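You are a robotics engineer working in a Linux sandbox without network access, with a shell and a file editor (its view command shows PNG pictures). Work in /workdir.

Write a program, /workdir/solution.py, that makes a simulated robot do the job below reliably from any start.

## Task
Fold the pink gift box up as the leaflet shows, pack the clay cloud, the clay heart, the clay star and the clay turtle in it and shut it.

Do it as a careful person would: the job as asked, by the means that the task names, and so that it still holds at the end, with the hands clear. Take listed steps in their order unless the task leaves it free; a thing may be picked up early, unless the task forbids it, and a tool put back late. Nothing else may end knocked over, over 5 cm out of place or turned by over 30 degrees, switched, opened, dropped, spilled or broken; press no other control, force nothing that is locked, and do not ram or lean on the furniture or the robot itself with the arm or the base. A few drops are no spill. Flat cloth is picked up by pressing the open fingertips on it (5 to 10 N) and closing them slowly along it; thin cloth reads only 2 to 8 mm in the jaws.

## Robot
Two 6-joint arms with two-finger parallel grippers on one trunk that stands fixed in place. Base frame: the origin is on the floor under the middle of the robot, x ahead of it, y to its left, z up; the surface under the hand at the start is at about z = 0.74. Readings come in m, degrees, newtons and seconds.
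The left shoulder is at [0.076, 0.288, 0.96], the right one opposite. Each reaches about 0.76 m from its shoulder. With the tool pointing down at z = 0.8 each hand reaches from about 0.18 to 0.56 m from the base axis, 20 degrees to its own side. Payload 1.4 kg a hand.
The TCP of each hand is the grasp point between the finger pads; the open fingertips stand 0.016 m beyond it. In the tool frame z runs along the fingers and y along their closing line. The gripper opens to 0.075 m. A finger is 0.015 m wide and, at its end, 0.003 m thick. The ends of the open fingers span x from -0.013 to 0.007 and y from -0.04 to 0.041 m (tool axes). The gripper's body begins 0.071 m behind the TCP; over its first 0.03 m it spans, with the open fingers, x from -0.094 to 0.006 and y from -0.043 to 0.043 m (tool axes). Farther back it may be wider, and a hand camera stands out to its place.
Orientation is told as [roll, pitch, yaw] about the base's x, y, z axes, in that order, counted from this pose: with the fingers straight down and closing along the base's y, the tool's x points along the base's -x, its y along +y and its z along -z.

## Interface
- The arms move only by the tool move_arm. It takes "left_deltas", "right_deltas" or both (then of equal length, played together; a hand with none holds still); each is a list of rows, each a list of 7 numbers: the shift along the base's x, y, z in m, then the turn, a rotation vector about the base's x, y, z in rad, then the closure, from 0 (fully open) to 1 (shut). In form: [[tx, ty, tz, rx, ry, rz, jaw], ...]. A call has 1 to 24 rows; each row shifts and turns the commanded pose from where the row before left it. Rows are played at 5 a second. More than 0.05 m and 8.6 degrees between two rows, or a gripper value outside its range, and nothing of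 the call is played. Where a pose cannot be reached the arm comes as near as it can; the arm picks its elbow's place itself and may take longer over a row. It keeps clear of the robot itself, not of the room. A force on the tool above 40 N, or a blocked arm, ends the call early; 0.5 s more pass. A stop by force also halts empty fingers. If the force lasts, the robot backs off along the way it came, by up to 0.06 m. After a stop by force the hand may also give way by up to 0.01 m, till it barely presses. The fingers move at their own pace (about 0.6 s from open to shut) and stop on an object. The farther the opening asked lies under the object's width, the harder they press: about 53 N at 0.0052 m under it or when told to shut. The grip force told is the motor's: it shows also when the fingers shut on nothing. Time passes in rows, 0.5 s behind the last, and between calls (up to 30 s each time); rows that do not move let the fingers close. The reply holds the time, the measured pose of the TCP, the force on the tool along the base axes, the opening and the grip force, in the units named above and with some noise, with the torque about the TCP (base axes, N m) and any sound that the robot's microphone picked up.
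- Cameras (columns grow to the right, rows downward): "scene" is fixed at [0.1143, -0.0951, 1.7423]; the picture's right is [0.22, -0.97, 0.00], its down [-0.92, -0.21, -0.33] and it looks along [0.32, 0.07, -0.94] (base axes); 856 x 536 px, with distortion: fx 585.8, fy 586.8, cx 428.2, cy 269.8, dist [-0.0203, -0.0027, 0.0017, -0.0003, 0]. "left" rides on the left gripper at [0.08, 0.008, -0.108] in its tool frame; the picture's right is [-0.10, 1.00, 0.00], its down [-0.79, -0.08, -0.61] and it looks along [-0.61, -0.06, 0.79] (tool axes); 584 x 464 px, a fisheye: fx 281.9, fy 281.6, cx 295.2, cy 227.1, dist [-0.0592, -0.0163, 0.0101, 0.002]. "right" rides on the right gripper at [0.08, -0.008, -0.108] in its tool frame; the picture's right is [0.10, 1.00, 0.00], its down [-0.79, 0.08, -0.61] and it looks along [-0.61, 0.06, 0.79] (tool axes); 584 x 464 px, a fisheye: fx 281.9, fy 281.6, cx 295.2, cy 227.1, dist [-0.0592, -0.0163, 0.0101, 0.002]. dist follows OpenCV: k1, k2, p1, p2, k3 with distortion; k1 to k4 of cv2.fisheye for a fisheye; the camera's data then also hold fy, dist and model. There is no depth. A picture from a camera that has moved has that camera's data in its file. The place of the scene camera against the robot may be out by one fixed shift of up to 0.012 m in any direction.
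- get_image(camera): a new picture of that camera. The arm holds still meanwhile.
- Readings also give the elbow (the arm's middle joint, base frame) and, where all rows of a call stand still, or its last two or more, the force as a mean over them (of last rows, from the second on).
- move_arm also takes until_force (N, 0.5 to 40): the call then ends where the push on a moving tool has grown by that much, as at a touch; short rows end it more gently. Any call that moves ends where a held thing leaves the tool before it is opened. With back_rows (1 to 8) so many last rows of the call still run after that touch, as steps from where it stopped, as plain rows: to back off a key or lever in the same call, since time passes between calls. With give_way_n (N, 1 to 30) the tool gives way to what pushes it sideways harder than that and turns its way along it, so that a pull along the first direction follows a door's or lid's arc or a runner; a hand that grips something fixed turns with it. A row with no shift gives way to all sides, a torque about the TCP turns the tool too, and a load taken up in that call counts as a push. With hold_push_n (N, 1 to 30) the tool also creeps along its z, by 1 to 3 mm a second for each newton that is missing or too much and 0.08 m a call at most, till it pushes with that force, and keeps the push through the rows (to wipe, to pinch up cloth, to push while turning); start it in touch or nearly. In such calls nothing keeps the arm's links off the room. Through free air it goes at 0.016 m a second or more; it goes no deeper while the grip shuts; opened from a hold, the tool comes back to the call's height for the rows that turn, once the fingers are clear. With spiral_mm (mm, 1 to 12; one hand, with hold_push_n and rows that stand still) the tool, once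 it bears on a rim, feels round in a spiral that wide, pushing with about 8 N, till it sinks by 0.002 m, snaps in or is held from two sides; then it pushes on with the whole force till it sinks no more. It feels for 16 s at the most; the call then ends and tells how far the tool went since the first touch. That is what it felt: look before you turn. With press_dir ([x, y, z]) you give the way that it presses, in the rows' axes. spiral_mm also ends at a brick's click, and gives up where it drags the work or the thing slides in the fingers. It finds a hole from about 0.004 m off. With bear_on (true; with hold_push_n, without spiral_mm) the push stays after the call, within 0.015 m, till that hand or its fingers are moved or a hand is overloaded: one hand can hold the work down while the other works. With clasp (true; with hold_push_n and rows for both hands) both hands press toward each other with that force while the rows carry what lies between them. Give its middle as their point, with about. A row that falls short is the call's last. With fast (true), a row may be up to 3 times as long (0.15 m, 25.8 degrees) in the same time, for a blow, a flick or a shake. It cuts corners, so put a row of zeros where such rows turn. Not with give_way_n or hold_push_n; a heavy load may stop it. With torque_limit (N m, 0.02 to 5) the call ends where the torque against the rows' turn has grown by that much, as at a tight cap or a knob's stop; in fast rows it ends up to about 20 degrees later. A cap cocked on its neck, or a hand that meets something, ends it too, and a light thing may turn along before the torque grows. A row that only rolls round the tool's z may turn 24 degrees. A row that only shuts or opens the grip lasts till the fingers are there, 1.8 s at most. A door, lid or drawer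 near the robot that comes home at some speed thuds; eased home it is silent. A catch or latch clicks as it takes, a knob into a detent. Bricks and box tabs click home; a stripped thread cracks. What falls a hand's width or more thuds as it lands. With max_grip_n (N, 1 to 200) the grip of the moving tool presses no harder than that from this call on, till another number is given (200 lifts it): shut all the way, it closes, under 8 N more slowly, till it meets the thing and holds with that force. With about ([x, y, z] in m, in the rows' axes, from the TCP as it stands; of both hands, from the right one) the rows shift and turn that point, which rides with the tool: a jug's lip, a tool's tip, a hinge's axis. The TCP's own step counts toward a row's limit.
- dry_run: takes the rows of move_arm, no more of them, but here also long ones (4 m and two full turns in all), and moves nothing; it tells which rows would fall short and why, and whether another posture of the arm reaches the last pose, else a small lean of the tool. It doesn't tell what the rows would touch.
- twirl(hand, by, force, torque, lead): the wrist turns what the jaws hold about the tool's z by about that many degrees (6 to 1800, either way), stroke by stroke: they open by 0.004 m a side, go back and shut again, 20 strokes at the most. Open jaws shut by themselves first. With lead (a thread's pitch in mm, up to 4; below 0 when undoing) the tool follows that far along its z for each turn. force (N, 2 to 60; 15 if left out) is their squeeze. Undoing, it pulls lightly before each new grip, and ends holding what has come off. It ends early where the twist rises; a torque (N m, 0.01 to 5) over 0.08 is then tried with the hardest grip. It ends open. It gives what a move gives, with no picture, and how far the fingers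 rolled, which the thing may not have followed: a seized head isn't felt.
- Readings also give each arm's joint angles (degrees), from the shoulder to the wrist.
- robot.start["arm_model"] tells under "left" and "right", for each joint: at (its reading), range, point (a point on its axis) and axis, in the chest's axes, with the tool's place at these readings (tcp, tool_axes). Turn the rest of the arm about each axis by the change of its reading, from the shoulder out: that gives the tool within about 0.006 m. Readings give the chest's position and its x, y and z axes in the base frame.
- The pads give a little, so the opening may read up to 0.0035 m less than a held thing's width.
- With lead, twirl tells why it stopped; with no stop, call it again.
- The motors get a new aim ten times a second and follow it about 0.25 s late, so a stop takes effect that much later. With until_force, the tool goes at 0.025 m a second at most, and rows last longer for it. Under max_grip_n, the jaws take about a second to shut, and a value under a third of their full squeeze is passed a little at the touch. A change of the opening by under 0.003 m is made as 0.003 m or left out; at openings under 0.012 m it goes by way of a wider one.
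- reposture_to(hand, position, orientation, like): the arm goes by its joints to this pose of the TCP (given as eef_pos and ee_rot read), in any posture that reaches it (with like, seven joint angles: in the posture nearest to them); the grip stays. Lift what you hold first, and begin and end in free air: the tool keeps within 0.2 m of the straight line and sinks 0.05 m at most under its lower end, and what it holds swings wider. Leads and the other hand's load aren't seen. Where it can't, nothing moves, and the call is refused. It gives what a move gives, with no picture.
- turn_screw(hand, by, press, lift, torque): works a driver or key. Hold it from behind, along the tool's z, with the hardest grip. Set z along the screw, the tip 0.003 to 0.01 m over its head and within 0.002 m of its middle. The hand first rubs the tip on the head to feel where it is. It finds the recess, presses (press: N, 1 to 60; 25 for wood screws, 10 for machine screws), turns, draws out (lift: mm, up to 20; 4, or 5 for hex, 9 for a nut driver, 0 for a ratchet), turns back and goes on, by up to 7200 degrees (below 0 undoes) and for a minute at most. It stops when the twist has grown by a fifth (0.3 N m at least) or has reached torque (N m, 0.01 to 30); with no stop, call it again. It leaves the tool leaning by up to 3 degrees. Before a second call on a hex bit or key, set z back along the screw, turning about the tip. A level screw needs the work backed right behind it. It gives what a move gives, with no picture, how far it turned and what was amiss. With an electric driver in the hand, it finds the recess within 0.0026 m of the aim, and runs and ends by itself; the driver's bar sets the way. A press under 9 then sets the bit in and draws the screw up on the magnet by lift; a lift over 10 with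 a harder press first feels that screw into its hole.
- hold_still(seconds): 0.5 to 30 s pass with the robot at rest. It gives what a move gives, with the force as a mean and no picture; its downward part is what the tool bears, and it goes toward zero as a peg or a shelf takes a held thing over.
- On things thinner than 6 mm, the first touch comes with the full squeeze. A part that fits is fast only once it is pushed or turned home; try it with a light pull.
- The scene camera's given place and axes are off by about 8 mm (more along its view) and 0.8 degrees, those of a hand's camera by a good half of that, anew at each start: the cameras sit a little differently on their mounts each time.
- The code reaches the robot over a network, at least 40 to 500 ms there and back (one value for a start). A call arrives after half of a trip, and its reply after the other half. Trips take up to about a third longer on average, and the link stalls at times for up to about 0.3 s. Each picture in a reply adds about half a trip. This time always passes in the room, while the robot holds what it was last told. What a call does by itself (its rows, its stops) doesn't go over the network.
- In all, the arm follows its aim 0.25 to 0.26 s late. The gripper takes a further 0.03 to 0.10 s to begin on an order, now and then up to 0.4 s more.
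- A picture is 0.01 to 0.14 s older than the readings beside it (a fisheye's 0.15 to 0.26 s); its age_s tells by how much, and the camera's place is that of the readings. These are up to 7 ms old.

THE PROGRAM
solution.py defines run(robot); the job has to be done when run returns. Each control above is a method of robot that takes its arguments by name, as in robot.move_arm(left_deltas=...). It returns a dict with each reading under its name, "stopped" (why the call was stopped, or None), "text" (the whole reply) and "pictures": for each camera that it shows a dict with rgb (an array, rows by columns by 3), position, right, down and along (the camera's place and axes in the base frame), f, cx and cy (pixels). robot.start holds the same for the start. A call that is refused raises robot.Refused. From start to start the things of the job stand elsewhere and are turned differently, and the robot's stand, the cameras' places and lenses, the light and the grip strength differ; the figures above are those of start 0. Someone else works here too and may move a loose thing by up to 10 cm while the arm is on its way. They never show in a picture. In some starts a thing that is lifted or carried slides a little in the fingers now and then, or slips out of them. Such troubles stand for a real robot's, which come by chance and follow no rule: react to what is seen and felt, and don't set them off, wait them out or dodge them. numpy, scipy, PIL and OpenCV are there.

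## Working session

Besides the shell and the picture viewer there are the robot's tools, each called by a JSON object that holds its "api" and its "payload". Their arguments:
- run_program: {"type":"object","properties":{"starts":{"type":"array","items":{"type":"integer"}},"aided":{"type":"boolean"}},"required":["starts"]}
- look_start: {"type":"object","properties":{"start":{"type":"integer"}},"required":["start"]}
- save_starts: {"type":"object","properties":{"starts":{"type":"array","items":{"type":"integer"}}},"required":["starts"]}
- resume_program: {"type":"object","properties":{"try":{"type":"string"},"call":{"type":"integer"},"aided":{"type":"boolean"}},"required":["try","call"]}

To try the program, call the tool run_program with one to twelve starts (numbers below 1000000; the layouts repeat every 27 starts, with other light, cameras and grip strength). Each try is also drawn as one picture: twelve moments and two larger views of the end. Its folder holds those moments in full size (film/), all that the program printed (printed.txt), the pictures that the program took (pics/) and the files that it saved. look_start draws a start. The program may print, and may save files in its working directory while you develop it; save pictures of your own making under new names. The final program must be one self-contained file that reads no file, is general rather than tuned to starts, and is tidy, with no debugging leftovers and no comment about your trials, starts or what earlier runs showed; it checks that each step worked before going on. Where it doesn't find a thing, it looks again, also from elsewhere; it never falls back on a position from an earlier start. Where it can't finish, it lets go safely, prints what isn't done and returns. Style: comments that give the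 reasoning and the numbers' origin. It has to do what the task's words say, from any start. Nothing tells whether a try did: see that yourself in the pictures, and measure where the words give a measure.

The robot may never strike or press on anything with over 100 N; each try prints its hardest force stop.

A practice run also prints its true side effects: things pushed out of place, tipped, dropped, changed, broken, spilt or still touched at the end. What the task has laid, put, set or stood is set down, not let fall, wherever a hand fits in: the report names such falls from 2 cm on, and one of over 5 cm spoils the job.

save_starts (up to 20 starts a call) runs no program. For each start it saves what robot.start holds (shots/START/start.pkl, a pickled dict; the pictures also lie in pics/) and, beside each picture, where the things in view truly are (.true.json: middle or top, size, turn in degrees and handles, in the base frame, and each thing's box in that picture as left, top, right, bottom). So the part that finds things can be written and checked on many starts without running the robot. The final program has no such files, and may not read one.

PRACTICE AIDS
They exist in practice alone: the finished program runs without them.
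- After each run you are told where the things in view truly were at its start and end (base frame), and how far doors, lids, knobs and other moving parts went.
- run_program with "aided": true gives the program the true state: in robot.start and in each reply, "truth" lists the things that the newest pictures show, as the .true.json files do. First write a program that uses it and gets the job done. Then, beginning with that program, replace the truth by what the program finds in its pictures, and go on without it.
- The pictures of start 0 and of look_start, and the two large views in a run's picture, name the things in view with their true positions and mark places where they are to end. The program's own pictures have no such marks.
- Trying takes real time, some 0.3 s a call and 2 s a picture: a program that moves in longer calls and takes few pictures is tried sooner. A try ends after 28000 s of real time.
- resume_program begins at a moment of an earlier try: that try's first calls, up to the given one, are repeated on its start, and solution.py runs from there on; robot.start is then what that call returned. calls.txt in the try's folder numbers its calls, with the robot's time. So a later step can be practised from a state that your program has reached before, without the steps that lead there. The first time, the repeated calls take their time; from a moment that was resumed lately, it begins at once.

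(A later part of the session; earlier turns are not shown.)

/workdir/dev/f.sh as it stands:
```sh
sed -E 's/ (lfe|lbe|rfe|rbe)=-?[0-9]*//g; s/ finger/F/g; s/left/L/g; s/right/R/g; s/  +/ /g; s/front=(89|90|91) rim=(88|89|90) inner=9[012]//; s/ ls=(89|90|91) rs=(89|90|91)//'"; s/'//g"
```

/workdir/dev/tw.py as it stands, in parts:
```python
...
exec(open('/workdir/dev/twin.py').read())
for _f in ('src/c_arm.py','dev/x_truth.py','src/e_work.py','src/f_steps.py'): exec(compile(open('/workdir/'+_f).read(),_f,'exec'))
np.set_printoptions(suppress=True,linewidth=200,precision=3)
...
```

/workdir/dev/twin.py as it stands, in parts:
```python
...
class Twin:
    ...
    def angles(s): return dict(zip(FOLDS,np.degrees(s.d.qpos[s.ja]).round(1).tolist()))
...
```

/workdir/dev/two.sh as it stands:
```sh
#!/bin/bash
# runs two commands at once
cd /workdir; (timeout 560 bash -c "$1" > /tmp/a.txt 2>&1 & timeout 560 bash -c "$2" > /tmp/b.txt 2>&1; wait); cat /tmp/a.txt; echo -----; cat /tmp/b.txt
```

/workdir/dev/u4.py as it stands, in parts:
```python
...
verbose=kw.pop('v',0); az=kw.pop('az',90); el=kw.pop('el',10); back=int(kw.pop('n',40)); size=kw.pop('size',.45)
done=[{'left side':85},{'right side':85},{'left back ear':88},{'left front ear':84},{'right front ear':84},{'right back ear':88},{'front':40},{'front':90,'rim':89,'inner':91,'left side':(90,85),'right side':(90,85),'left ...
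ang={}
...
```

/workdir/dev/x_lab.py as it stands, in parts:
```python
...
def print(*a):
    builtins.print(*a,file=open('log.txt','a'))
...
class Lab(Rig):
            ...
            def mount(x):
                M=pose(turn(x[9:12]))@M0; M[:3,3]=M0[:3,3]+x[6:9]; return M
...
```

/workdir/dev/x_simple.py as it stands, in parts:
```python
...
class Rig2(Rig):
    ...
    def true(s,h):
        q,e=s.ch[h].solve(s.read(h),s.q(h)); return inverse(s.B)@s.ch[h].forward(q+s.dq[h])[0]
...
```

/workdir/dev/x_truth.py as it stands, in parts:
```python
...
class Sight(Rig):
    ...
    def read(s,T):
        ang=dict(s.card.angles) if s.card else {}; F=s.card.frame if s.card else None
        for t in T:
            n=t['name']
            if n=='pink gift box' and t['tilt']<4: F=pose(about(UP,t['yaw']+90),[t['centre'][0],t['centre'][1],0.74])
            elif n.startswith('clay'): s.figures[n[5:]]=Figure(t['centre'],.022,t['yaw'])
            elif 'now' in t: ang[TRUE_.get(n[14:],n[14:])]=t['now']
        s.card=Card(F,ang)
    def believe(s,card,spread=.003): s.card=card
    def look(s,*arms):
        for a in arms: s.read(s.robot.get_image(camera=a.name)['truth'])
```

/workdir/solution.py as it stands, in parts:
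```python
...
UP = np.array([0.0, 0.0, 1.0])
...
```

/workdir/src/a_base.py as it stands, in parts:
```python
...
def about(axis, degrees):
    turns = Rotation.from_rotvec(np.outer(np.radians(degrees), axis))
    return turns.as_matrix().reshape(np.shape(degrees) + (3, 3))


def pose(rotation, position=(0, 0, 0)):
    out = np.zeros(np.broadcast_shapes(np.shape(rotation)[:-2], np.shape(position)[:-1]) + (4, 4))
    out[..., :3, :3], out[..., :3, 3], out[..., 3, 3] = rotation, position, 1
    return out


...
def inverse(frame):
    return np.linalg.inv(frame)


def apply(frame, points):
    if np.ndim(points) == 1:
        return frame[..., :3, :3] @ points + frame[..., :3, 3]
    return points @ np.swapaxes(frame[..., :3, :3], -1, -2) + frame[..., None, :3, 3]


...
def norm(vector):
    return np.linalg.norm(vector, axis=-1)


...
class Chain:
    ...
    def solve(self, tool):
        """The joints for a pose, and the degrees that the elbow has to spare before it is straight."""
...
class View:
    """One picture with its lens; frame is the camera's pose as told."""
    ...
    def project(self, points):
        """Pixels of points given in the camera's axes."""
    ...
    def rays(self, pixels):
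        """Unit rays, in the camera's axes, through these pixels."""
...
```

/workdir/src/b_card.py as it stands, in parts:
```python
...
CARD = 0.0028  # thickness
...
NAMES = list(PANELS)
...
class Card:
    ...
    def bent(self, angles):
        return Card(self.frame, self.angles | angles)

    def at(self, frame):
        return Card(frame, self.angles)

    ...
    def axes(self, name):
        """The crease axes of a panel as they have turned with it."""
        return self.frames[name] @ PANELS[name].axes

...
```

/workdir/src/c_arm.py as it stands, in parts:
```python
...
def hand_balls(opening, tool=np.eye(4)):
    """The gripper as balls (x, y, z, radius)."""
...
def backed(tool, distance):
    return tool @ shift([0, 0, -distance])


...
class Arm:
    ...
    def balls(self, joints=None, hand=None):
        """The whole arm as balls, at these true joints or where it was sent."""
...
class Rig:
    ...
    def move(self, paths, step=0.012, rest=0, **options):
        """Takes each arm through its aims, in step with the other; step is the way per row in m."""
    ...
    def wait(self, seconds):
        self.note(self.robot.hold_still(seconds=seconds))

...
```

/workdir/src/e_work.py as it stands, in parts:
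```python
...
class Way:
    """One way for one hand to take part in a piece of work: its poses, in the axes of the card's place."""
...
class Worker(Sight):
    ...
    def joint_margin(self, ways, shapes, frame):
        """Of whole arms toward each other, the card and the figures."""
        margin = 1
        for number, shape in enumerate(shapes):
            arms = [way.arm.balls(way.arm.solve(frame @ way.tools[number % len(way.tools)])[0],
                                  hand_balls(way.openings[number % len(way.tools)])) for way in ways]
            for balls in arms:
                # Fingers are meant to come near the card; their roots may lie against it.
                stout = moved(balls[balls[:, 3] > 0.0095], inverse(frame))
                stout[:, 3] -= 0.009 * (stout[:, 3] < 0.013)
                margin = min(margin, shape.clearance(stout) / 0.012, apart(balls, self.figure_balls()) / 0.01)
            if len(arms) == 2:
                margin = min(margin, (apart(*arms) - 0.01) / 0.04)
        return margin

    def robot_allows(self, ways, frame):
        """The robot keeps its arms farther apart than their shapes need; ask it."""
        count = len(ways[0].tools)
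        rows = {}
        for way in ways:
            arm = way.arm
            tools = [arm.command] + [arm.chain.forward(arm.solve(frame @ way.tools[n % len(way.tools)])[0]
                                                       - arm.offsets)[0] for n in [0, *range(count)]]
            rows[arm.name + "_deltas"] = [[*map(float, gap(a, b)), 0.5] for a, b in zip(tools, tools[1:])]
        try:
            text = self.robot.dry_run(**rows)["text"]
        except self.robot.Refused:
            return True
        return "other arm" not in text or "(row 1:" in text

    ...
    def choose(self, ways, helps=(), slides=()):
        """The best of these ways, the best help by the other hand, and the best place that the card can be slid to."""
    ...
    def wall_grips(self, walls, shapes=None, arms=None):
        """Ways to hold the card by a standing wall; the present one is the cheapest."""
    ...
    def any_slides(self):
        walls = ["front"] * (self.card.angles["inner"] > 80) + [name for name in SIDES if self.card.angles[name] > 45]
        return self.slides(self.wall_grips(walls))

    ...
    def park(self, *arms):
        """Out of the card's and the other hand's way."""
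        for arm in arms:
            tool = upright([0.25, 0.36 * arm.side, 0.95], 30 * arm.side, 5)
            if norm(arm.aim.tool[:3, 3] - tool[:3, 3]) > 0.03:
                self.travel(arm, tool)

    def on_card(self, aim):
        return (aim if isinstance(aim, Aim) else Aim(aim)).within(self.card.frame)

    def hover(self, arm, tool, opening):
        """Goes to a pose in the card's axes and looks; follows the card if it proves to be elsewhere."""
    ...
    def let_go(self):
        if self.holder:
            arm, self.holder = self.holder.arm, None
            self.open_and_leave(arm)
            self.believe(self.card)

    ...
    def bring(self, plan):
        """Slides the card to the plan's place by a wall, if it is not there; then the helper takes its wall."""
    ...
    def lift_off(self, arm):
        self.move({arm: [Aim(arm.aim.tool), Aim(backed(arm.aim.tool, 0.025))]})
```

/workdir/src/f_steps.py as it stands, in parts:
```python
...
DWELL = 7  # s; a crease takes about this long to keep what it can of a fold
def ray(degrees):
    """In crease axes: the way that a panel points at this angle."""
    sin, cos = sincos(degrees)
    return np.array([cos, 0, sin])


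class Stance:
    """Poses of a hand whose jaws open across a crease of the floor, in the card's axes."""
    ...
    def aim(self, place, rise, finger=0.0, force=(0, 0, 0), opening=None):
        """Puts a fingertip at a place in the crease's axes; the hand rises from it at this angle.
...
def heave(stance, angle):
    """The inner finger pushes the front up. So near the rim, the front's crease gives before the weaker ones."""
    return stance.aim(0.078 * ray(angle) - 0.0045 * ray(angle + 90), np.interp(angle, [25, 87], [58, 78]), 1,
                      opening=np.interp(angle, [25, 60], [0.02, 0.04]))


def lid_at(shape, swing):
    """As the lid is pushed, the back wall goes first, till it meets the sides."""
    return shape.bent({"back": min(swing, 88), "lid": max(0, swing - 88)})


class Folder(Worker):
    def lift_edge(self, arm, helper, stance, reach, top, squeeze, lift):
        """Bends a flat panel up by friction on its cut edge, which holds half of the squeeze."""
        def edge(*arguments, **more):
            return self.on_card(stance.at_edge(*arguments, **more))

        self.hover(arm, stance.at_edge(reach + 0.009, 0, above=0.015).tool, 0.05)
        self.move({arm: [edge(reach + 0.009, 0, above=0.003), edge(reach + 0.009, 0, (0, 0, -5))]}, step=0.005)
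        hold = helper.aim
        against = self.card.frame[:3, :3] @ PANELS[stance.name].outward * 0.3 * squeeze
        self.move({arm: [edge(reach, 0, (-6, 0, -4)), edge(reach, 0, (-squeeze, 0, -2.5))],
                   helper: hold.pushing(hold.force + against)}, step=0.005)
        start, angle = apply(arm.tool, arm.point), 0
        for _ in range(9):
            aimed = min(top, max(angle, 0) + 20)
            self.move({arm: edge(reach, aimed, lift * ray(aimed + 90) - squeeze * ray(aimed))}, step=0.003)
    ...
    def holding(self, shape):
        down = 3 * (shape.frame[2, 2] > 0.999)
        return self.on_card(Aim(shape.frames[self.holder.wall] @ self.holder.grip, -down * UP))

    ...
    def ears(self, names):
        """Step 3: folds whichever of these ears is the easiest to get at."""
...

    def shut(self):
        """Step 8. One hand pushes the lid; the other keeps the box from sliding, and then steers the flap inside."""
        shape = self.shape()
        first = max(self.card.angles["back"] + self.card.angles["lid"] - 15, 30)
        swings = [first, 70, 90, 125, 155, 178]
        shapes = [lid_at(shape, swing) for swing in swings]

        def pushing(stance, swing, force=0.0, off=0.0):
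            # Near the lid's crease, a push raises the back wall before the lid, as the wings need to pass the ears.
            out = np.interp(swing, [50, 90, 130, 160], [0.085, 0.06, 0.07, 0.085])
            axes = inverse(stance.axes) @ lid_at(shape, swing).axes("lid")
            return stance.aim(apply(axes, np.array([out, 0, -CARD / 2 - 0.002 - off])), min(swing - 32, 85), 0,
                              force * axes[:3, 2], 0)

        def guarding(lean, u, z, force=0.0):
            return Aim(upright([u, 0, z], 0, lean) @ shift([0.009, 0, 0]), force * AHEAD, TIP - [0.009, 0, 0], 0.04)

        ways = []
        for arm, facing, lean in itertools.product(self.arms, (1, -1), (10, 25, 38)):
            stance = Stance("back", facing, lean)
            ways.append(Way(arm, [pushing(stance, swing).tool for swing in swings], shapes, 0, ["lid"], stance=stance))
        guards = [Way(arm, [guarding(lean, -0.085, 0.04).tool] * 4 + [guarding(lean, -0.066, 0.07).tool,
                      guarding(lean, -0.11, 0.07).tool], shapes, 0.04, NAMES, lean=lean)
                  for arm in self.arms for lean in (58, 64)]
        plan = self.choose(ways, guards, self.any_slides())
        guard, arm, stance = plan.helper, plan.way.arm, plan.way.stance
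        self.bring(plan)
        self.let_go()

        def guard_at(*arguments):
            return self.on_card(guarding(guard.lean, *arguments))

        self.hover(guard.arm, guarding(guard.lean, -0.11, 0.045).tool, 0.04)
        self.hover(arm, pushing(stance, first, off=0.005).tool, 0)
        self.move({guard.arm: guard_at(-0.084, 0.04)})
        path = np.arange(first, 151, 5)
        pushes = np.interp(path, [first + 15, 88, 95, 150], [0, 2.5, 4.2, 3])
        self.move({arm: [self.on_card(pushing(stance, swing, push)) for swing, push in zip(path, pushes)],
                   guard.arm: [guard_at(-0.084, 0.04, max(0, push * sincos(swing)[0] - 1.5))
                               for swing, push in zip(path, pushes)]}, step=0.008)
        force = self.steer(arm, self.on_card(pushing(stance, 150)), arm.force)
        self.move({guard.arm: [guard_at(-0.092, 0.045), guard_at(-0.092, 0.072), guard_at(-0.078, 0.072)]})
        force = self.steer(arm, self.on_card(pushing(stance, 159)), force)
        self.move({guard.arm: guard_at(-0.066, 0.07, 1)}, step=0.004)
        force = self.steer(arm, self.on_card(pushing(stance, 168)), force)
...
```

```bash
cd /workdir
python - <<'E'
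s=open('src/f_steps.py').read()
a=s.index('def lid_at('); b=s.index('class Folder')
s=s[:a]+'''def lid_at(shape, swing):
    """As the lid is pushed, the back wall goes first, till it meets the ears."""
    return shape.bent({"back": min(swing, 88), "lid": max(0, swing - 88)})


def fork(stance, shape, swing, push=0.0):
    """The outer finger on the lid and the inner one on the flap, so that the bend between them cannot get away.

    push is the force along the lid toward its crease; it bends the flap in and keeps the box on the table.
    """
    lid = inverse(stance.axes) @ lid_at(shape, swing).axes("lid")
    rise = np.interp(swing, [105, 160, 167, 176], [60, 112, 116, 84])
    place = apply(lid, np.array([0.155, 0, -CARD / 2])) - 0.032 * ray(min(swing, 180) if swing > rise else rise)
    opening = np.interp(swing, [100, 113, 167, 176], [0.07, 0.045, 0.043, 0.05])
    # Either crease takes 0.24 N m at most; the finger is 0.12 m from the lid's.
    force = np.interp(swing, [shape.angles["back"], 88, 100], [0, 1.4, 1.9])
    return stance.aim(place, rise, -1, force * lid[:3, 2] - push * lid[:3, 0], opening)


'''+s[b:]
a=s.index('    def shut(self')
s=s[:a]+'''    def shut(self):
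        """Step 8. One hand holds the front wall till the lid is well past upright; the other does the rest alone."""
        shape = self.shape()
        first = shape.angles["back"] + shape.angles["lid"]
        swings = [first - 8, first, 70, 95, 115, 140, 165, 178]
        shapes = [lid_at(shape, max(swing, first)) for swing in swings]
        ways = []
        for arm, facing, lean, along in itertools.product(self.arms, (1, -1), (0, 12, 24, 36), (-0.02, 0.02)):
            stance = Stance("back", facing, lean, along)
            aims = [fork(stance, shape, swing) for swing in swings]
            ways.append(Way(arm, [aim.tool for aim in aims], shapes, [aim.opening for aim in aims], NAMES,
                            lean / 300, stance=stance))
        plan = self.choose(ways, self.wall_grips(["front"], shapes[:5]), self.any_slides())
        arm, stance = plan.way.arm, plan.way.stance
        self.bring(plan)

        def lead(swings, pushes):
            return [self.on_card(fork(stance, shape, swing, push)) for swing, push in zip(swings, pushes)]

        self.move({self.holder.arm: self.holding(shape)})
        self.hover(arm, backed(plan.way.tools[0], 0.02), 0.07)
        swings = np.linspace(first - 8, 115, 12)
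        self.move({arm: lead(swings, np.interp(swings, [105, 115], [0, 3]))})
        self.believe(lid_at(shape, 115).at(self.card.frame))
        holder = self.holder.arm
        self.let_go()
        self.park(holder)
        swings = np.linspace(120, 158, 6)
        self.move({arm: lead(swings, np.interp(swings, [120, 158], [3, 2]))}, step=0.008)
        self.move({arm: lead([162, 165, 168], [2.5] * 3)}, step=0.004)
        self.move({arm: lead([172, 176, 179], [1, 0, 0])}, step=0.005)
        self.move({arm: arm.aim.pushing(-14 * UP)}, rest=2)
        self.wait(DWELL)
        self.lift_off(arm)
        self.believe(lid_at(shape, 178).at(self.card.frame))
        self.look(arm)
'''
open('src/f_steps.py','w').write(s)
s=open('src/e_work.py').read()
s=s.replace('''        for number, shape in enumerate(shapes):
            arms = [way.arm.balls(way.arm.solve(frame @ way.tools[number % len(way.tools)])[0],
                                  hand_balls(way.openings[number % len(way.tools)])) for way in ways]
''','''        for number, shape in enumerate(shapes):
            # A way with one pose keeps it; one with fewer poses than there are shapes has left by then.
            arms = [way.arm.balls(way.arm.solve(frame @ way.tools[number % len(way.tools)])[0],
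                                  hand_balls(way.openings[number % len(way.tools)]))
                    for way in ways if not 1 < len(way.tools) <= number]
''')
s=s.replace("count = len(ways[0].tools)\n","count = min((len(way.tools) for way in ways if len(way.tools) > 1), default=1)\n")
open('src/e_work.py','w').write(s)
s=open('dev/u4.py').read()
s=s.replace("{'back':49}","{'back':42}").replace("{'flap':86}","{'flap':90}")
open('dev/u4.py','w').write(s)
E
WHY=1 python dev/u4.py 19 12 12 .45 -.05 -90 v=7 n=12 az=90 size=.55 | sh dev/f.sh
```

```text
 plan R [ 0.43 -0.11 -80. ] score 0.58 [1.0, 1.0, 0.87] cost 0.04 (front, 0.15) 1.2s
 7  back=40 flap=90 ls=90 lw=83 rs=90 rw=83 [ 0.43 -0.106 -79.707] {front|LF1: 49.9, LF-1|inner: 49.8}
 8  back=40 flap=90 ls=90 lw=83 rs=90 rw=83 [ 0.43 -0.106 -79.666] {front|LF1: 50.0, LF-1|inner: 50.0}
 9  back=40 flap=90 ls=90 lw=83 rs=90 rw=83 [ 0.429 -0.107 -79.856] {front|LF1: 49.9, LF-1|inner: 50.2}
 11  back=61 lid=5 flap=90 ls=90 lw=83 rs=90 rw=83 [ 0.43 -0.107 -79.521] {front|LF1: 50.4, LF-1|inner: 48.9, front|L front ear: 0.8, front|R front ear: 0.8}
 12  back=91 lid=22 flap=103 ls=90 lw=83 rs=90 rw=83 [ 0.43 -0.105 -79.564] {front|LF1: 50.4, LF-1|inner: 49.7, RF1|flap: 1.4, lid|RF-1: 3.5}
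 13  back=91 lid=21 flap=105 ls=90 lw=83 rs=90 rw=83 [ 0.43 -0.104 -79.517] {front|LF1: 50.4, LF-1|inner: 49.5, RF1|flap: 1.7, lid|RF-1: 3.6}
 14  back=91 lid=21 flap=106 ls=90 lw=83 rs=90 rw=83 [ 0.43 -0.103 -79.504] {RF1|flap: 1.6, lid|RF-1: 3.4}
 15  back=91 lid=21 flap=106 ls=90 lw=83 rs=90 rw=83 [ 0.43 -0.103 -79.505] {RF1|flap: 1.6, lid|RF-1: 3.3}
 16  back=91 lid=21 flap=106 ls=90 lw=83 rs=90 rw=83 [ 0.43 -0.103 -79.506] {RF1|flap: 1.6, lid|RF-1: 3.3}
 17  back=91 lid=65 flap=106 ls=90 lw=87 rs=90 rw=87 [ 0.43 -0.103 -79.403] {RF1|flap: 1.8, lid|RF-1: 3.7}
 18  back=89 lid=77 flap=99 ls=90 lw=87 rs=90 rw=87 [ 0.43 -0.106 -79.474] {RF1|flap: 1.2, lid|RF-1: 3.5, rim|L front ear: 1.0, rim|R front ear: 1.1}
 19  back=90 lid=88 flap=93 ls=90 lw=87 rs=90 rw=87 [ 0.43 -0.106 -79.625] {lid|RF-1: 3.2, inner|flap: 1.6}
 20  back=90 lid=92 flap=90 ls=90 lw=88 rs=90 rw=88 [ 0.43 -0.106 -79.607] {lid|RF-1: 11.9, floor|flap: 6.4, inner|flap: 0.9, lid|L back ear: 4.6, lid|R back ear: 4.6}
 22  back=86 lid=79 flap=94 ls=90 lw=87 rs=90 rw=87 [ 0.429 -0.099 -79.246] {lid|RF-1: 1.1}
shut 0-23 t=57 [ 0.429 -0.099 -79.246]  back=86 lid=79 flap=94 ls=90 lw=87 rs=90 rw=87 
wall 11.069227695465088
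```

View /workdir/pics/w.jpg

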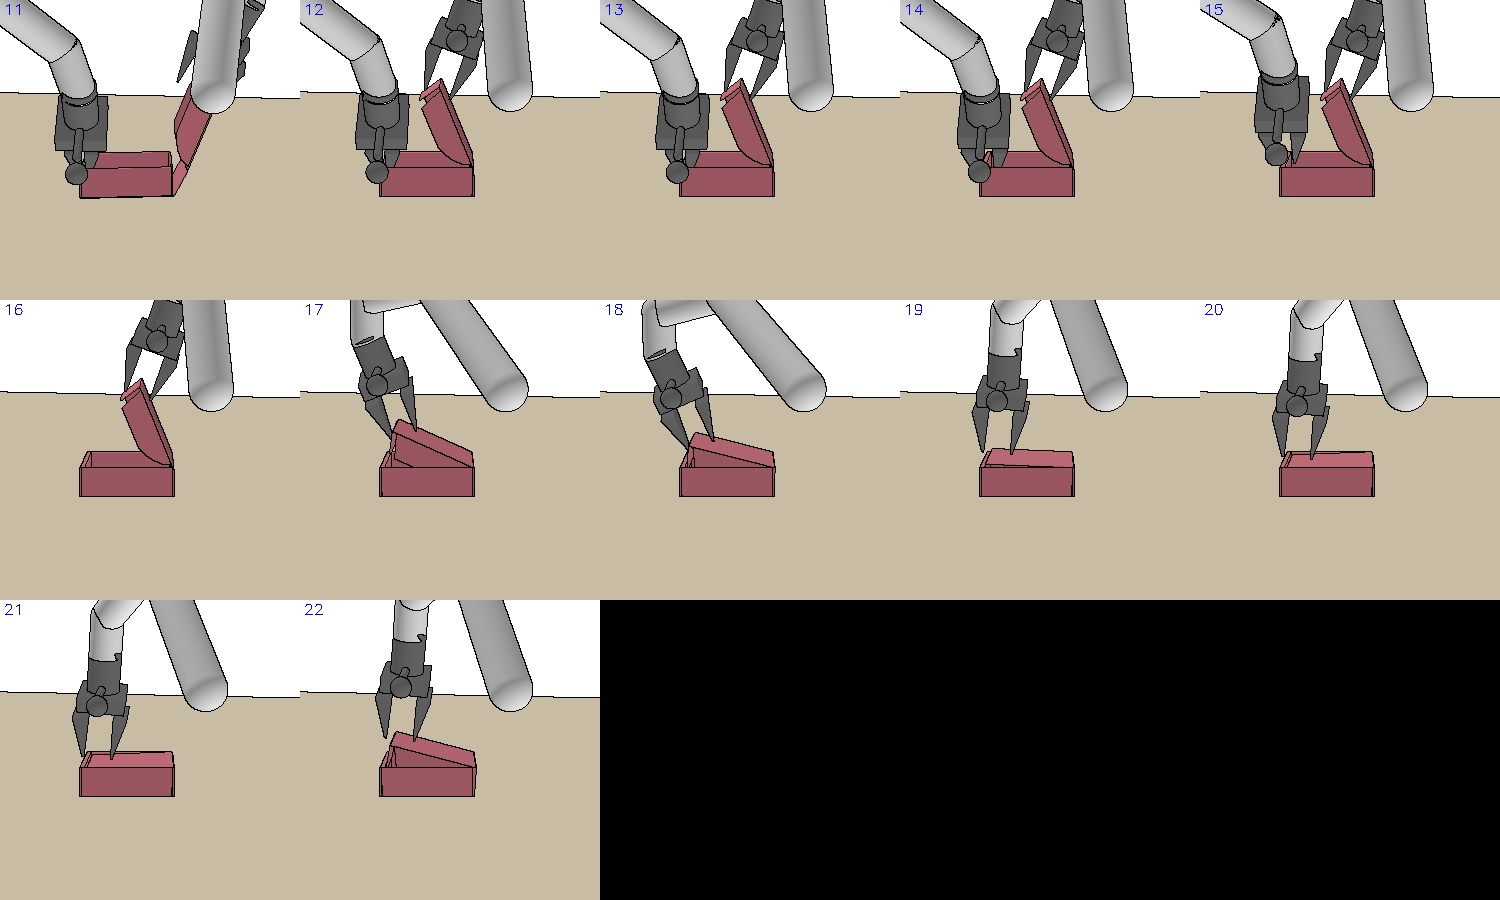

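```bash
cd /workdir; ls runs; cat dev/x_lab.py | head -150; sed -n '/^def cut_edges/,/^class Card/p' old/src5/b_card.py
```

```text
003_start2
004_start2
005_start0
005_start20
006_start2
007_start2
008_start2
009_start2
010_start2
011_start2
012_start2
013_start2
014_start2
015_start2
016_start2
017_start16
017_start19
018_start19
019_start19
020_start19
021_start19
022_start19
023_start19
024_start19
025_start19
026_start19
027_start19
028_start19
029_start19
030_start19
031_start19
032_start19
033_start19
034_start19
035_start19
036_start19
037_start0
037_start1
037_start23
037_start9


import pickle, builtins, os, traceback
from scipy.optimize import least_squares
def print(*a):
    builtins.print(*a,file=open('log.txt','a'))
np.set_printoptions(suppress=True,linewidth=200)
def flatfit(view,C,iters=(40,40,30,30,25,15,8,5,4,4)):
    # C: camera pose in box frame
    rgb=cv2.GaussianBlur(view.rgb.astype('float32'),(0,0),0.7)
    far=np.array([not any(p.holds(q+0.005*n) for p in PANELS.values()) for q,n in zip(EDGE_POINT,EDGE_NORMAL)])
    X=np.column_stack([EDGE_POINT,np.full(len(EDGE_POINT),CARD)]); N=np.column_stack([EDGE_NORMAL,np.zeros(len(X))])
    for w in iters:
        Ci=inverse(C); px=view.project(apply(Ci,X)); T=np.cross(UP,N)
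        t=unit(view.project(apply(Ci,X+1e-4*T))-px); n=np.column_stack([t[:,1],-t[:,0]]); o=((view.project(apply(Ci,X+1e-4*N))-px)*n).sum(1); n*=np.sign(o)[:,None]
        s=np.arange(-w-3,w+3.1,0.5); g=(px[:,None]+s[None,:,None]*n[:,None]).astype('float32')
        c=cv2.remap(rgb,g[...,0],g[...,1],cv2.INTER_LINEAR)
        P=c[...,0]-1.1*c[...,1]; d=P[:,:-4]-P[:,4:]; d=d[:,4:-4]
        ok=(c[:,12:,1]>0.9*c[:,:-12,1])&(c[:,:-12,0]>1.3*c[:,:-12,1])&(c[:,12:,0]<1.25*c[:,12:,1])
        k=np.argmax(d*ok,1); i=np.arange(len(k)); k=np.clip(k,1,d.shape[1]-2)
        a,b,e=d[i,k-1],d[i,k],d[i,k+1]; off=s[k+6]+0.5*np.clip(0.5*(a-e)/(a-2*b+e-1e-6),-1,1)
        good=far&ok[i,k]&(b>8)
        J=np.zeros((len(X),6))
        for j in range(6):
            dd=np.zeros(6); dd[j]=1e-5; C2=pose(turn(dd[3:])@C[:3,:3],C[:3,3]+dd[:3])
            J[:,j]=((view.project(apply(inverse(C2),X))-px)*n).sum(1)/1e-5
        x=np.zeros(6)
        for _ in range(8):
            r=off-J@x; W=good/(1+(r/(w/6))**2)**2
            x=np.linalg.solve(J.T@(W[:,None]*J)+np.diag([1e3]*3+[30]*3),J.T@(W*off))
        C=pose(turn(x[3:])@C[:3,:3],C[:3,3]+x[:3])
    return C,np.where(good,r/np.abs(o)*0.1,np.nan),np.median(np.abs(r[good]))

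TRUE={'front wall':'front','wall top':'rim','inner wall':'inner','back wall':'back','lid flap':'flap','left lid wing':'left wing','right lid wing':'right wing'}
class Counted:
    def __init__(s,robot,n=0): s.r=robot; s.n=n; s.start=robot.start; s.Refused=robot.Refused; s.last=None
    def __getattr__(s,k):
        def f(**kw):
            s.n+=1; r=getattr(s.r,k)(**kw)
            if k not in('get_image','dry_run'):
                s.last=r
                ex={a:b for a,b in r.items() if not a.startswith(('left_','right_','chest','left joints','right joints')) and a not in('text','clock','truth','pictures') and b}
                if ex: print('   !!',s.n,ex)
            return r
        return f
def tool(tip,yaw=0,lean=0,roll=0,at=(0,0)):
    R=about('z',yaw)@about('y',-lean)@about('x',roll)@TOOL_DOWN
    return pose(R,np.array(tip)-R@(TIP+[at[0],at[1],0]))
class Lab(Rig):
    def __init__(s,robot,run=None,name=None):
        s.log=[]
        if run is None:
            Rig.__init__(s,Counted(robot)); s.card=None; s.figs={}; s.truth(robot.start['truth'])
        else:
            d=pickle.load(open('/workdir/runs/%s/%s.pkl'%(run,name),'rb'))
            st=pickle.load(open('/workdir/shots/%s/start.pkl'%run.split('start')[1],'rb'))
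            s.robot=Counted(robot,d['n']); s.left,s.right=s.arms=Arm('left',st),Arm('right',st)
            for a in s.arms:
                a.__dict__.update(d[a.name]); a.command=a.reading; a.trim=np.zeros(6)
                if not a.force.any(): a.restart()
            s.card=Card(*d['card']); s.figs=d['figs']
    def mark(s,name):
        d={a.name:{k:v for k,v in a.__dict__.items() if k!='chain'} for a in s.arms}
        d.update(n=s.robot.n,card=(s.card.frame,s.card.angles),figs=s.figs); pickle.dump(d,open(name+'.pkl','wb')); print('MARK',name,s.robot.n)
    def truth(s,T):
        ch={}
        for t in T:
            n=t['name']
            if n=='pink gift box':
                F=pose(about('z',t['yaw']+90),[t['centre'][0],t['centre'][1],0.74]); ch['box']=(t['centre'],t['yaw']+90,t['tilt'])
                if not s.card or t['tilt']<2: s.card=Card(F,s.card.angles if s.card else None)
            elif n.startswith('clay'): s.figs[n[5:]]=(np.array(t['centre']),t['yaw'])
        for t in T:
            if 'now' in t:
                n=TRUE.get(t['name'][14:],t['name'][14:])
                if abs(s.card.angles[n]-t['now'])>0.6: ch[n]=t['now']
                s.card.angles[n]=t['now']
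        return ch
    def pic(s,*cams,tag=''):
        ch={}
        for c in cams:
            r=s.robot.get_image(camera=c); p=r['pictures'][c]; ch.update(s.truth(r['truth']))
            s.log.append(dict(cam=c,pic=p,truth=r['truth'],card=(s.card.frame,dict(s.card.angles)),tag=tag,n=s.robot.n,arms={a.name:(a.joints,a.offsets,a.mount,a.opening) for a in s.arms}))
        print('  pic',tag,s.robot.n,ch)
        return View(p)
    def save(s): pickle.dump(s.log,open('log.pkl','wb'))
    def room(s,arm,**kw): return Room(arm,s.other(arm),s.card,[p for p,_ in s.figs.values()],**kw)
    def A(s,T,F=(0,0,0),at=(0,0)): return Aim(s.card.frame@T,s.card.frame[:3,:3]@np.array(F,float),TIP+[at[0],at[1],0])
    def to(s,arm,T,opening=None,settle=True,base=False):
        T=T if base else s.card.frame@T
        if opening is not None: arm.wanted_opening=opening
        s.travel(arm,T,s.room(arm))
        if settle: s.settle(arm)
    def say(s,tag,*arms):
        for a in arms or s.arms:
            B=inverse(s.card.frame); g=gap(a.aim.tool,a.tool)
            d=s.room(a).distances(a.joints+a.offsets)
            print(tag,s.robot.n,a.name[0],'tip',(apply(B@a.tool,TIP)*1000).round(1),'off',((apply(B@a.tool,TIP)-apply(B@a.aim.tool,TIP))*1000).round(1),np.degrees(B[:3,:3]@g[3:]).round(1),'F',s.robot.last[a.name+'_contact_force'],'op',round(a.opening*1000,1),'spare',round(a.spare(a.aim.tool)),{k:round(v*1000) for k,v in d.items() if v<0.02 and k!='table'})
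    def park(s,arm): s.to(arm,tool([0.3,0.3*arm.side,0.93],0,0,-20*arm.side),settle=False,base=True)
    def calibrate(s):
        for arm in (s.right,s.left):
            s.park(s.other(arm)); ch=arm.chain; S=[]; sg=-arm.side; M0=arm.mount
            for (u,v,z,yaw,lean,roll) in [(0,-.05,.15,0,0,0),(0,-.1,.09,80,25,0),(0.02,-.1,.07,0,0,40),(0.1,-0.02,.08,20,15,0),(-0.03,-0.04,.08,45,0,0)]:
                s.to(arm,tool([u,v*sg,z],yaw*sg,lean,roll*sg),settle=False); v=s.pic(arm.name); B=s.card.frame
                S.append((ch.solve(v.frame@inverse(M0))[0],B@flatfit(v,inverse(B)@v.frame)[0]))
            def mount(x):
                M=pose(turn(x[9:12]))@M0; M[:3,3]=M0[:3,3]+x[6:9]; return M
            def f(x):
                r=np.array([gap(ch.forward(q+x[:6])[0],C@inverse(mount(x))) for q,C in S])
                return np.r_[(r/[.001,.001,.001,.004,.004,.004]).ravel(),x/np.r_[[.02]*3,[.05]*3,[.003]*3,[.006]*3]]
            x=least_squares(f,np.zeros(12),loss='soft_l1').x; arm.offsets=x[:6]; arm.mount=mount(x); print(arm.name,'dq',np.degrees(x[:6]).round(2).tolist(),(x[6:9]*1000).round(1))
def lab(run=None,name=None):
    def deco(f):
        def g(robot):
            L=Lab(robot,run,name)
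            try: f(L)
            except Exception: print(traceback.format_exc()[-900:]); L.pic('scene','left','right',tag='fail')
            L.save()
        return g
    return deco
def cut_edges(spacing=0.004):
    """Points along all cut edges (not creases): panel number, place, outward normal."""
    found = []
    for number, panel in enumerate(PANELS.values()):
        for a, b in zip(panel.outline, np.roll(panel.outline, -1, 0)):
            count = int(np.linalg.norm(b - a) / spacing)
            normal = unit([b[1] - a[1], a[0] - b[0]])
            for share in (np.arange(count) + 0.5) / max(count, 1):
                point = a + share * (b - a)
                if not any(other.holds(point + 0.0008 * normal) for other in PANELS.values()):
                    found.append([number, *point, *normal])
    found = np.array(found)
    return found[:, 0].astype(int), found[:, 1:3], found[:, 3:]


EDGE_PANEL, EDGE_POINT, EDGE_NORMAL = cut_edges()


class Card:
```

```bash
cd /workdir; python - <<'E'
import pickle,cv2,numpy as np,glob
ims=[]
for r in ('024_start19','031_start19','034_start19','037_start0','037_start9','037_start23'):
    L=pickle.load(open(f'runs/{r}/log.pkl','rb')); print(r,len(L),[(e['cam'][0],e['tag']) for e in L][-14:])
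def get(r,cam,k):
    L=[e for e in pickle.load(open(f'runs/{r}/log.pkl','rb')) if e['cam'] in cam]; return cv2.resize(L[k]['pic']['rgb'][...,::-1],(584,464))
H=('left','right')
ims=[get('024_start19',H,-1),get('031_start19',H,-1),get('034_start19',H,0),get('037_start0',H,-1),get('037_start9',H,-1),get('037_start23',H,1)]
cv2.imwrite('pics/a.jpg',np.vstack([np.hstack(ims[:3]),np.hstack(ims[3:])]))
import json
for n in range(27):
    T=[t for c in ('scene','left','right') for t in json.load(open(f'shots/{n}/pics/000_{c}.true.json'))['things'] if t['name']=='pink gift box']
    print(T[0]['centre'][2],end=' ')
E
```

```text
024_start19 9 [('l', 'ear0'), ('l', 'top'), ('l', 'rest'), ('r', 'ear0'), ('r', 'top'), ('r', 'rest'), ('s', 'fail'), ('l', 'fail'), ('r', 'fail')]
031_start19 8 [('r', ''), ('r', ''), ('r', ''), ('r', ''), ('r', ''), ('s', 'fail'), ('l', 'fail'), ('r', 'fail')]
034_start19 30 [('s', ''), ('r', 'around'), ('r', ''), ('l', ''), ('r', ''), ('l', ''), ('s', ''), ('r', 'rest'), ('l', 'rest'), ('l', ''), ('s', ''), ('s', 'fail'), ('l', 'fail'), ('r', 'fail')]
037_start0 25 [('l', 'lifted'), ('l', 'arc'), ('l', 'lifted'), ('l', 'top dwell 0'), ('l', 'rest'), ('l', 'top dwell 0'), ('l', 'rest'), ('l', 'top dwell 10'), ('l', 'rest'), ('l', 'top dwell 60'), ('l', 'rest'), ('l', 'later'), ('s', 'later'), ('r', 'later')]
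037_start9 29 [('l', 'lifted'), ('l', 'arc'), ('l', 'lifted'), ('l', 'top dwell 0'), ('l', 'rest'), ('l', 'top dwell 0'), ('l', 'rest'), ('l', 'top dwell 10'), ('l', 'rest'), ('l', 'top dwell 60'), ('l', 'rest'), ('l', 'later'), ('s', 'later'), ('r', 'later')]
037_start23 29 [('l', 'lifted'), ('l', 'arc'), ('l', 'lifted'), ('l', 'top dwell 0'), ('l', 'rest'), ('l', 'top dwell 0'), ('l', 'rest'), ('l', 'top dwell 10'), ('l', 'rest'), ('l', 'top dwell 60'), ('l', 'rest'), ('l', 'later'), ('s', 'later'), ('r', 'later')]
0.741 0.741 0.741 0.741 0.741 0.741 0.741 0.741 0.741 0.741 0.741 0.741 0.741 0.741 0.741 0.741 0.741 0.741 0.741 0.741 0.741 0.741 0.741 0.741 0.741 0.741 0.741 
```

View /workdir/pics/a.jpg

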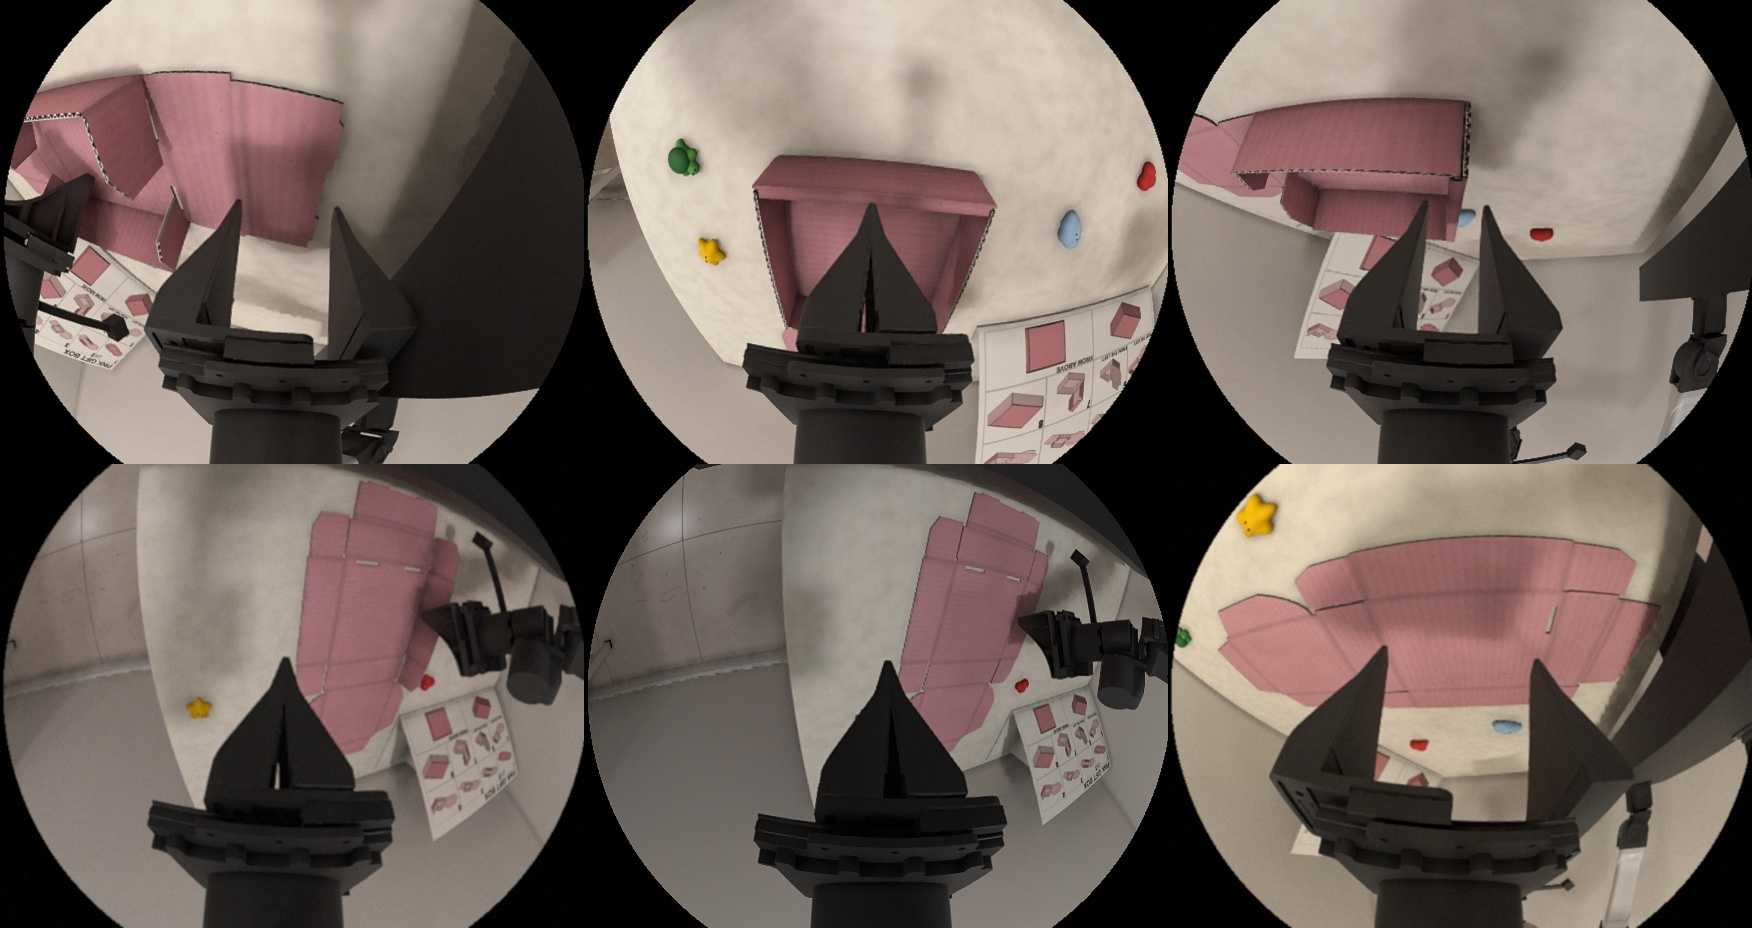

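```bash
cd /workdir; cat > dev/v2.py <<'E'
import pickle,json
for f in ('src/a_base.py','src/b_card.py'): exec(open(f).read())
np.set_printoptions(suppress=True,linewidth=200,precision=2)
ims=[];R={}
for n in range(27):
    st=pickle.load(open(f'shots/{n}/start.pkl','rb'))
    T={t['name']:t for c in ('scene','left','right') for t in json.load(open(f'shots/{n}/pics/000_{c}.true.json'))['things']}
    b=T['pink gift box']; F=pose(about(UP,b['yaw']+90),[*b['centre'][:2],.74])
    for c in ('scene','left','right'):
        v=View(st['pictures'][c]); L=np.log(v.rgb.astype('float32')+4)
        def col(P):
            px=v.project(apply(inverse(v.frame),np.array(P))).round().astype(int); ok=(px>=0).all(1)&(px<v.rgb.shape[1::-1]).all(1); x=L[px[ok,1],px[ok,0]]; x=x[x.max(1)>np.log(70)]
            return np.median(np.column_stack([x[:,0]-x[:,1],x[:,2]-x[:,1],np.exp(x.max(1))/100]),0) if len(x)>3 else np.full(3,np.nan)
        R.setdefault((c[0]=='s','card'),[]).append(col(apply(F,np.array([(x,y,0) for x in np.linspace(-.15,.28,20) for y in np.linspace(-.05,.05,5)]))))
        R.setdefault((c[0]=='s','table'),[]).append(col(apply(F,np.array([(x,y,0) for x in np.linspace(-.1,.2,20) for y in (-.16,.16)]))))
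    ims.append(cv2.resize(st['pictures']['scene']['rgb'][...,::-1],(285,178),interpolation=cv2.INTER_AREA))
for k,v in R.items(): print(k,np.nanpercentile(v,[0,10,50,90,100],axis=0).T.round(2).tolist())
for s in (True,False):
    d=np.array(R[s,'card'])-R[s,'table']; print('diff',np.nanpercentile(d,[0,10,50,90,100],axis=0).T.round(2).tolist())
ims+=[0*ims[0]]*3; cv2.imwrite('pics/a.jpg',np.vstack([np.hstack(ims[i:i+6]) for i in range(0,30,6)]))
E
python dev/v2.py
```

```text
(True, 'card') [[0.06, 0.32, 0.36, 0.4, 0.43], [-0.06, -0.03, 0.01, 0.07, 0.1], [1.36, 1.5, 1.66, 1.89, 2.11]]
(True, 'table') [[0.01, 0.05, 0.09, 0.15, 0.35], [-0.18, -0.13, -0.09, -0.03, 0.02], [1.42, 1.48, 1.79, 2.06, 2.17]]
(False, 'card') [[0.31, 0.34, 0.38, 0.41, 0.46], [-0.05, -0.03, 0.01, 0.05, 0.1], [1.32, 1.51, 1.73, 1.94, 2.22]]
(False, 'table') [[0.02, 0.06, 0.1, 0.13, 0.16], [-0.16, -0.14, -0.1, -0.06, -0.01], [1.24, 1.59, 1.91, 2.16, 2.47]]
diff [[-0.0, 0.03, 0.29, 0.3, 0.31], [0.01, 0.07, 0.1, 0.12, 0.12], [-0.4, -0.25, -0.16, 0.14, 0.22]]
diff [[0.21, 0.27, 0.29, 0.3, 0.31], [0.09, 0.1, 0.11, 0.12, 0.12], [-0.52, -0.29, -0.2, 0.02, 0.17]]
```

View /workdir/pics/a.jpg

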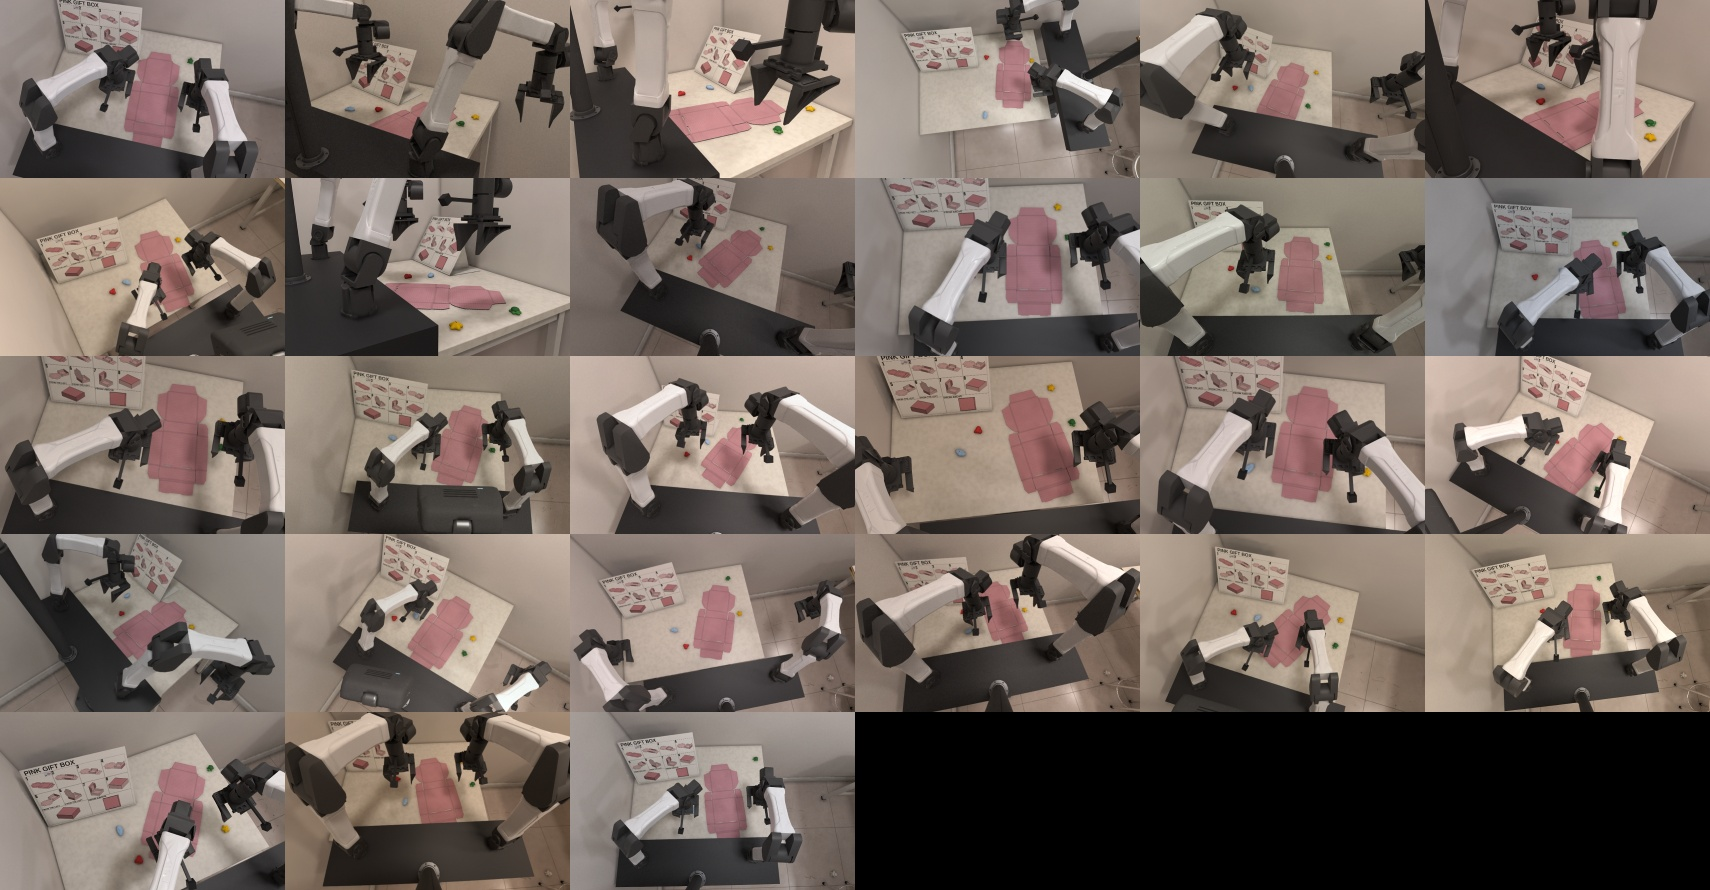

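```bash
cd /workdir
cat > dev/v3.py <<'E'
import pickle,json
for f in ('src/a_base.py','src/b_card.py','src/c_arm.py'): exec(open(f).read())
np.set_printoptions(suppress=True,linewidth=200,precision=2)
ims=[];D=[]
for n in range(27):
    st=pickle.load(open(f'shots/{n}/start.pkl','rb'))
    for h in ('left','right'):
        a=Arm(h,st); v=View(st['pictures'][h]); tips=np.array([[.006,s*(a.opening/2+.0015),.016] for s in (1,-1)])
        px=v.project(apply(inverse(a.mount),tips)); found=[]
        for p in px:
            S=4; g=(np.arange(-22*S,22*S)/S).astype('float32'); X,Y=np.meshgrid(g+np.float32(p[0]),g+np.float32(p[1]))
            im=cv2.remap(v.rgb,X,Y,cv2.INTER_LINEAR); val=im[...,0].astype(float); lo,hi=np.percentile(val,[4,70])
            lab,k=ndimage.label(val<(lo+hi)/2); big=np.bincount(lab[-1][lab[-1]>0]).argmax() if lab[-1].any() else -1; ys,xs=np.nonzero(lab==big)
            if len(ys)==0: found.append(p*np.nan); continue
            top=ys<ys.min()+2*S; q=np.array([xs[top].mean(),ys.min()]); found.append(p+q/S-22)
            if n<6: im=im[...,::-1].copy(); cv2.circle(im,tuple(q.astype(int)),2,(0,255,0),-1); cv2.circle(im,(88,88),2,(0,0,255),-1); ims.append(im)
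        f=np.array(found); r=v.rays(f)@a.mount[:3,:3].T; o=a.mount[:3,3]
        A=np.eye(3)-r[:,:,None]*r[:,None]; d=np.linalg.solve(A.sum(0),np.einsum('kij,kj->i',A,tips-o)); res=np.einsum('kij,kj->ki',A,tips-o-d)
        D.append([h=='left',*d*1000,norm(res).max()*1000,*(f-px).ravel()])
D=np.array(D)
for h in (1,0): print(np.median(D[D[:,0]==h],0),D[D[:,0]==h].std(0))
print(D[:12])
cv2.imwrite('pics/a.jpg',np.vstack([np.hstack(ims[i:i+8]) for i in range(0,24,8)]))
E
python dev/v3.py
```

```text
[ 1.   -0.17  1.25 -1.04  0.14 -2.45 -1.5   0.77 -2.25] [0.   4.7  2.89 4.71 0.12 5.66 5.92 6.42 5.44]
[ 0.   -2.04  0.83  1.8   0.14  0.75  0.5  -2.6   0.5 ] [0.   4.94 3.33 4.57 0.33 6.92 7.14 6.3  7.96]
[[  1.    -2.88   1.52  -1.04   0.17  -3.07  -6.    -3.47  -5.  ]
 [  0.     1.04   6.06  -2.19   0.28 -11.8   -2.25  -9.93  -0.5 ]
 [  1.    11.66   4.55 -11.59   0.14 -13.8    8.5    2.03   6.75]
 [  0.     5.26  -3.01   4.67   0.15   4.75  13.25   4.07  14.  ]
 [  1.     2.21  -4.26  -3.09   0.16   6.21   0.5    9.49  -0.75]
 [  0.    -2.34  -2.8   -0.12   0.01   5.86  -3.25   5.11  -3.75]
 [  1.    -9.07   0.71   4.16   0.08   1.18 -11.75  -7.21 -10.25]
 [  0.     0.46  -2.78  -0.67   0.04   4.33   0.5    5.45   0.5 ]
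 [  1.    -4.77   3.24  -1.21   0.07  -6.26  -9.    -7.25  -8.  ]
 [  0.    -6.06   2.23  -0.74   0.07  -1.65 -10.75  -4.26 -11.25]
 [  1.     2.35   2.54   0.46   0.19  -4.67   5.    -3.57   4.25]
 [  0.    -7.56   3.11  -0.98   0.12  -2.66 -13.5   -5.95 -14.25]]
```

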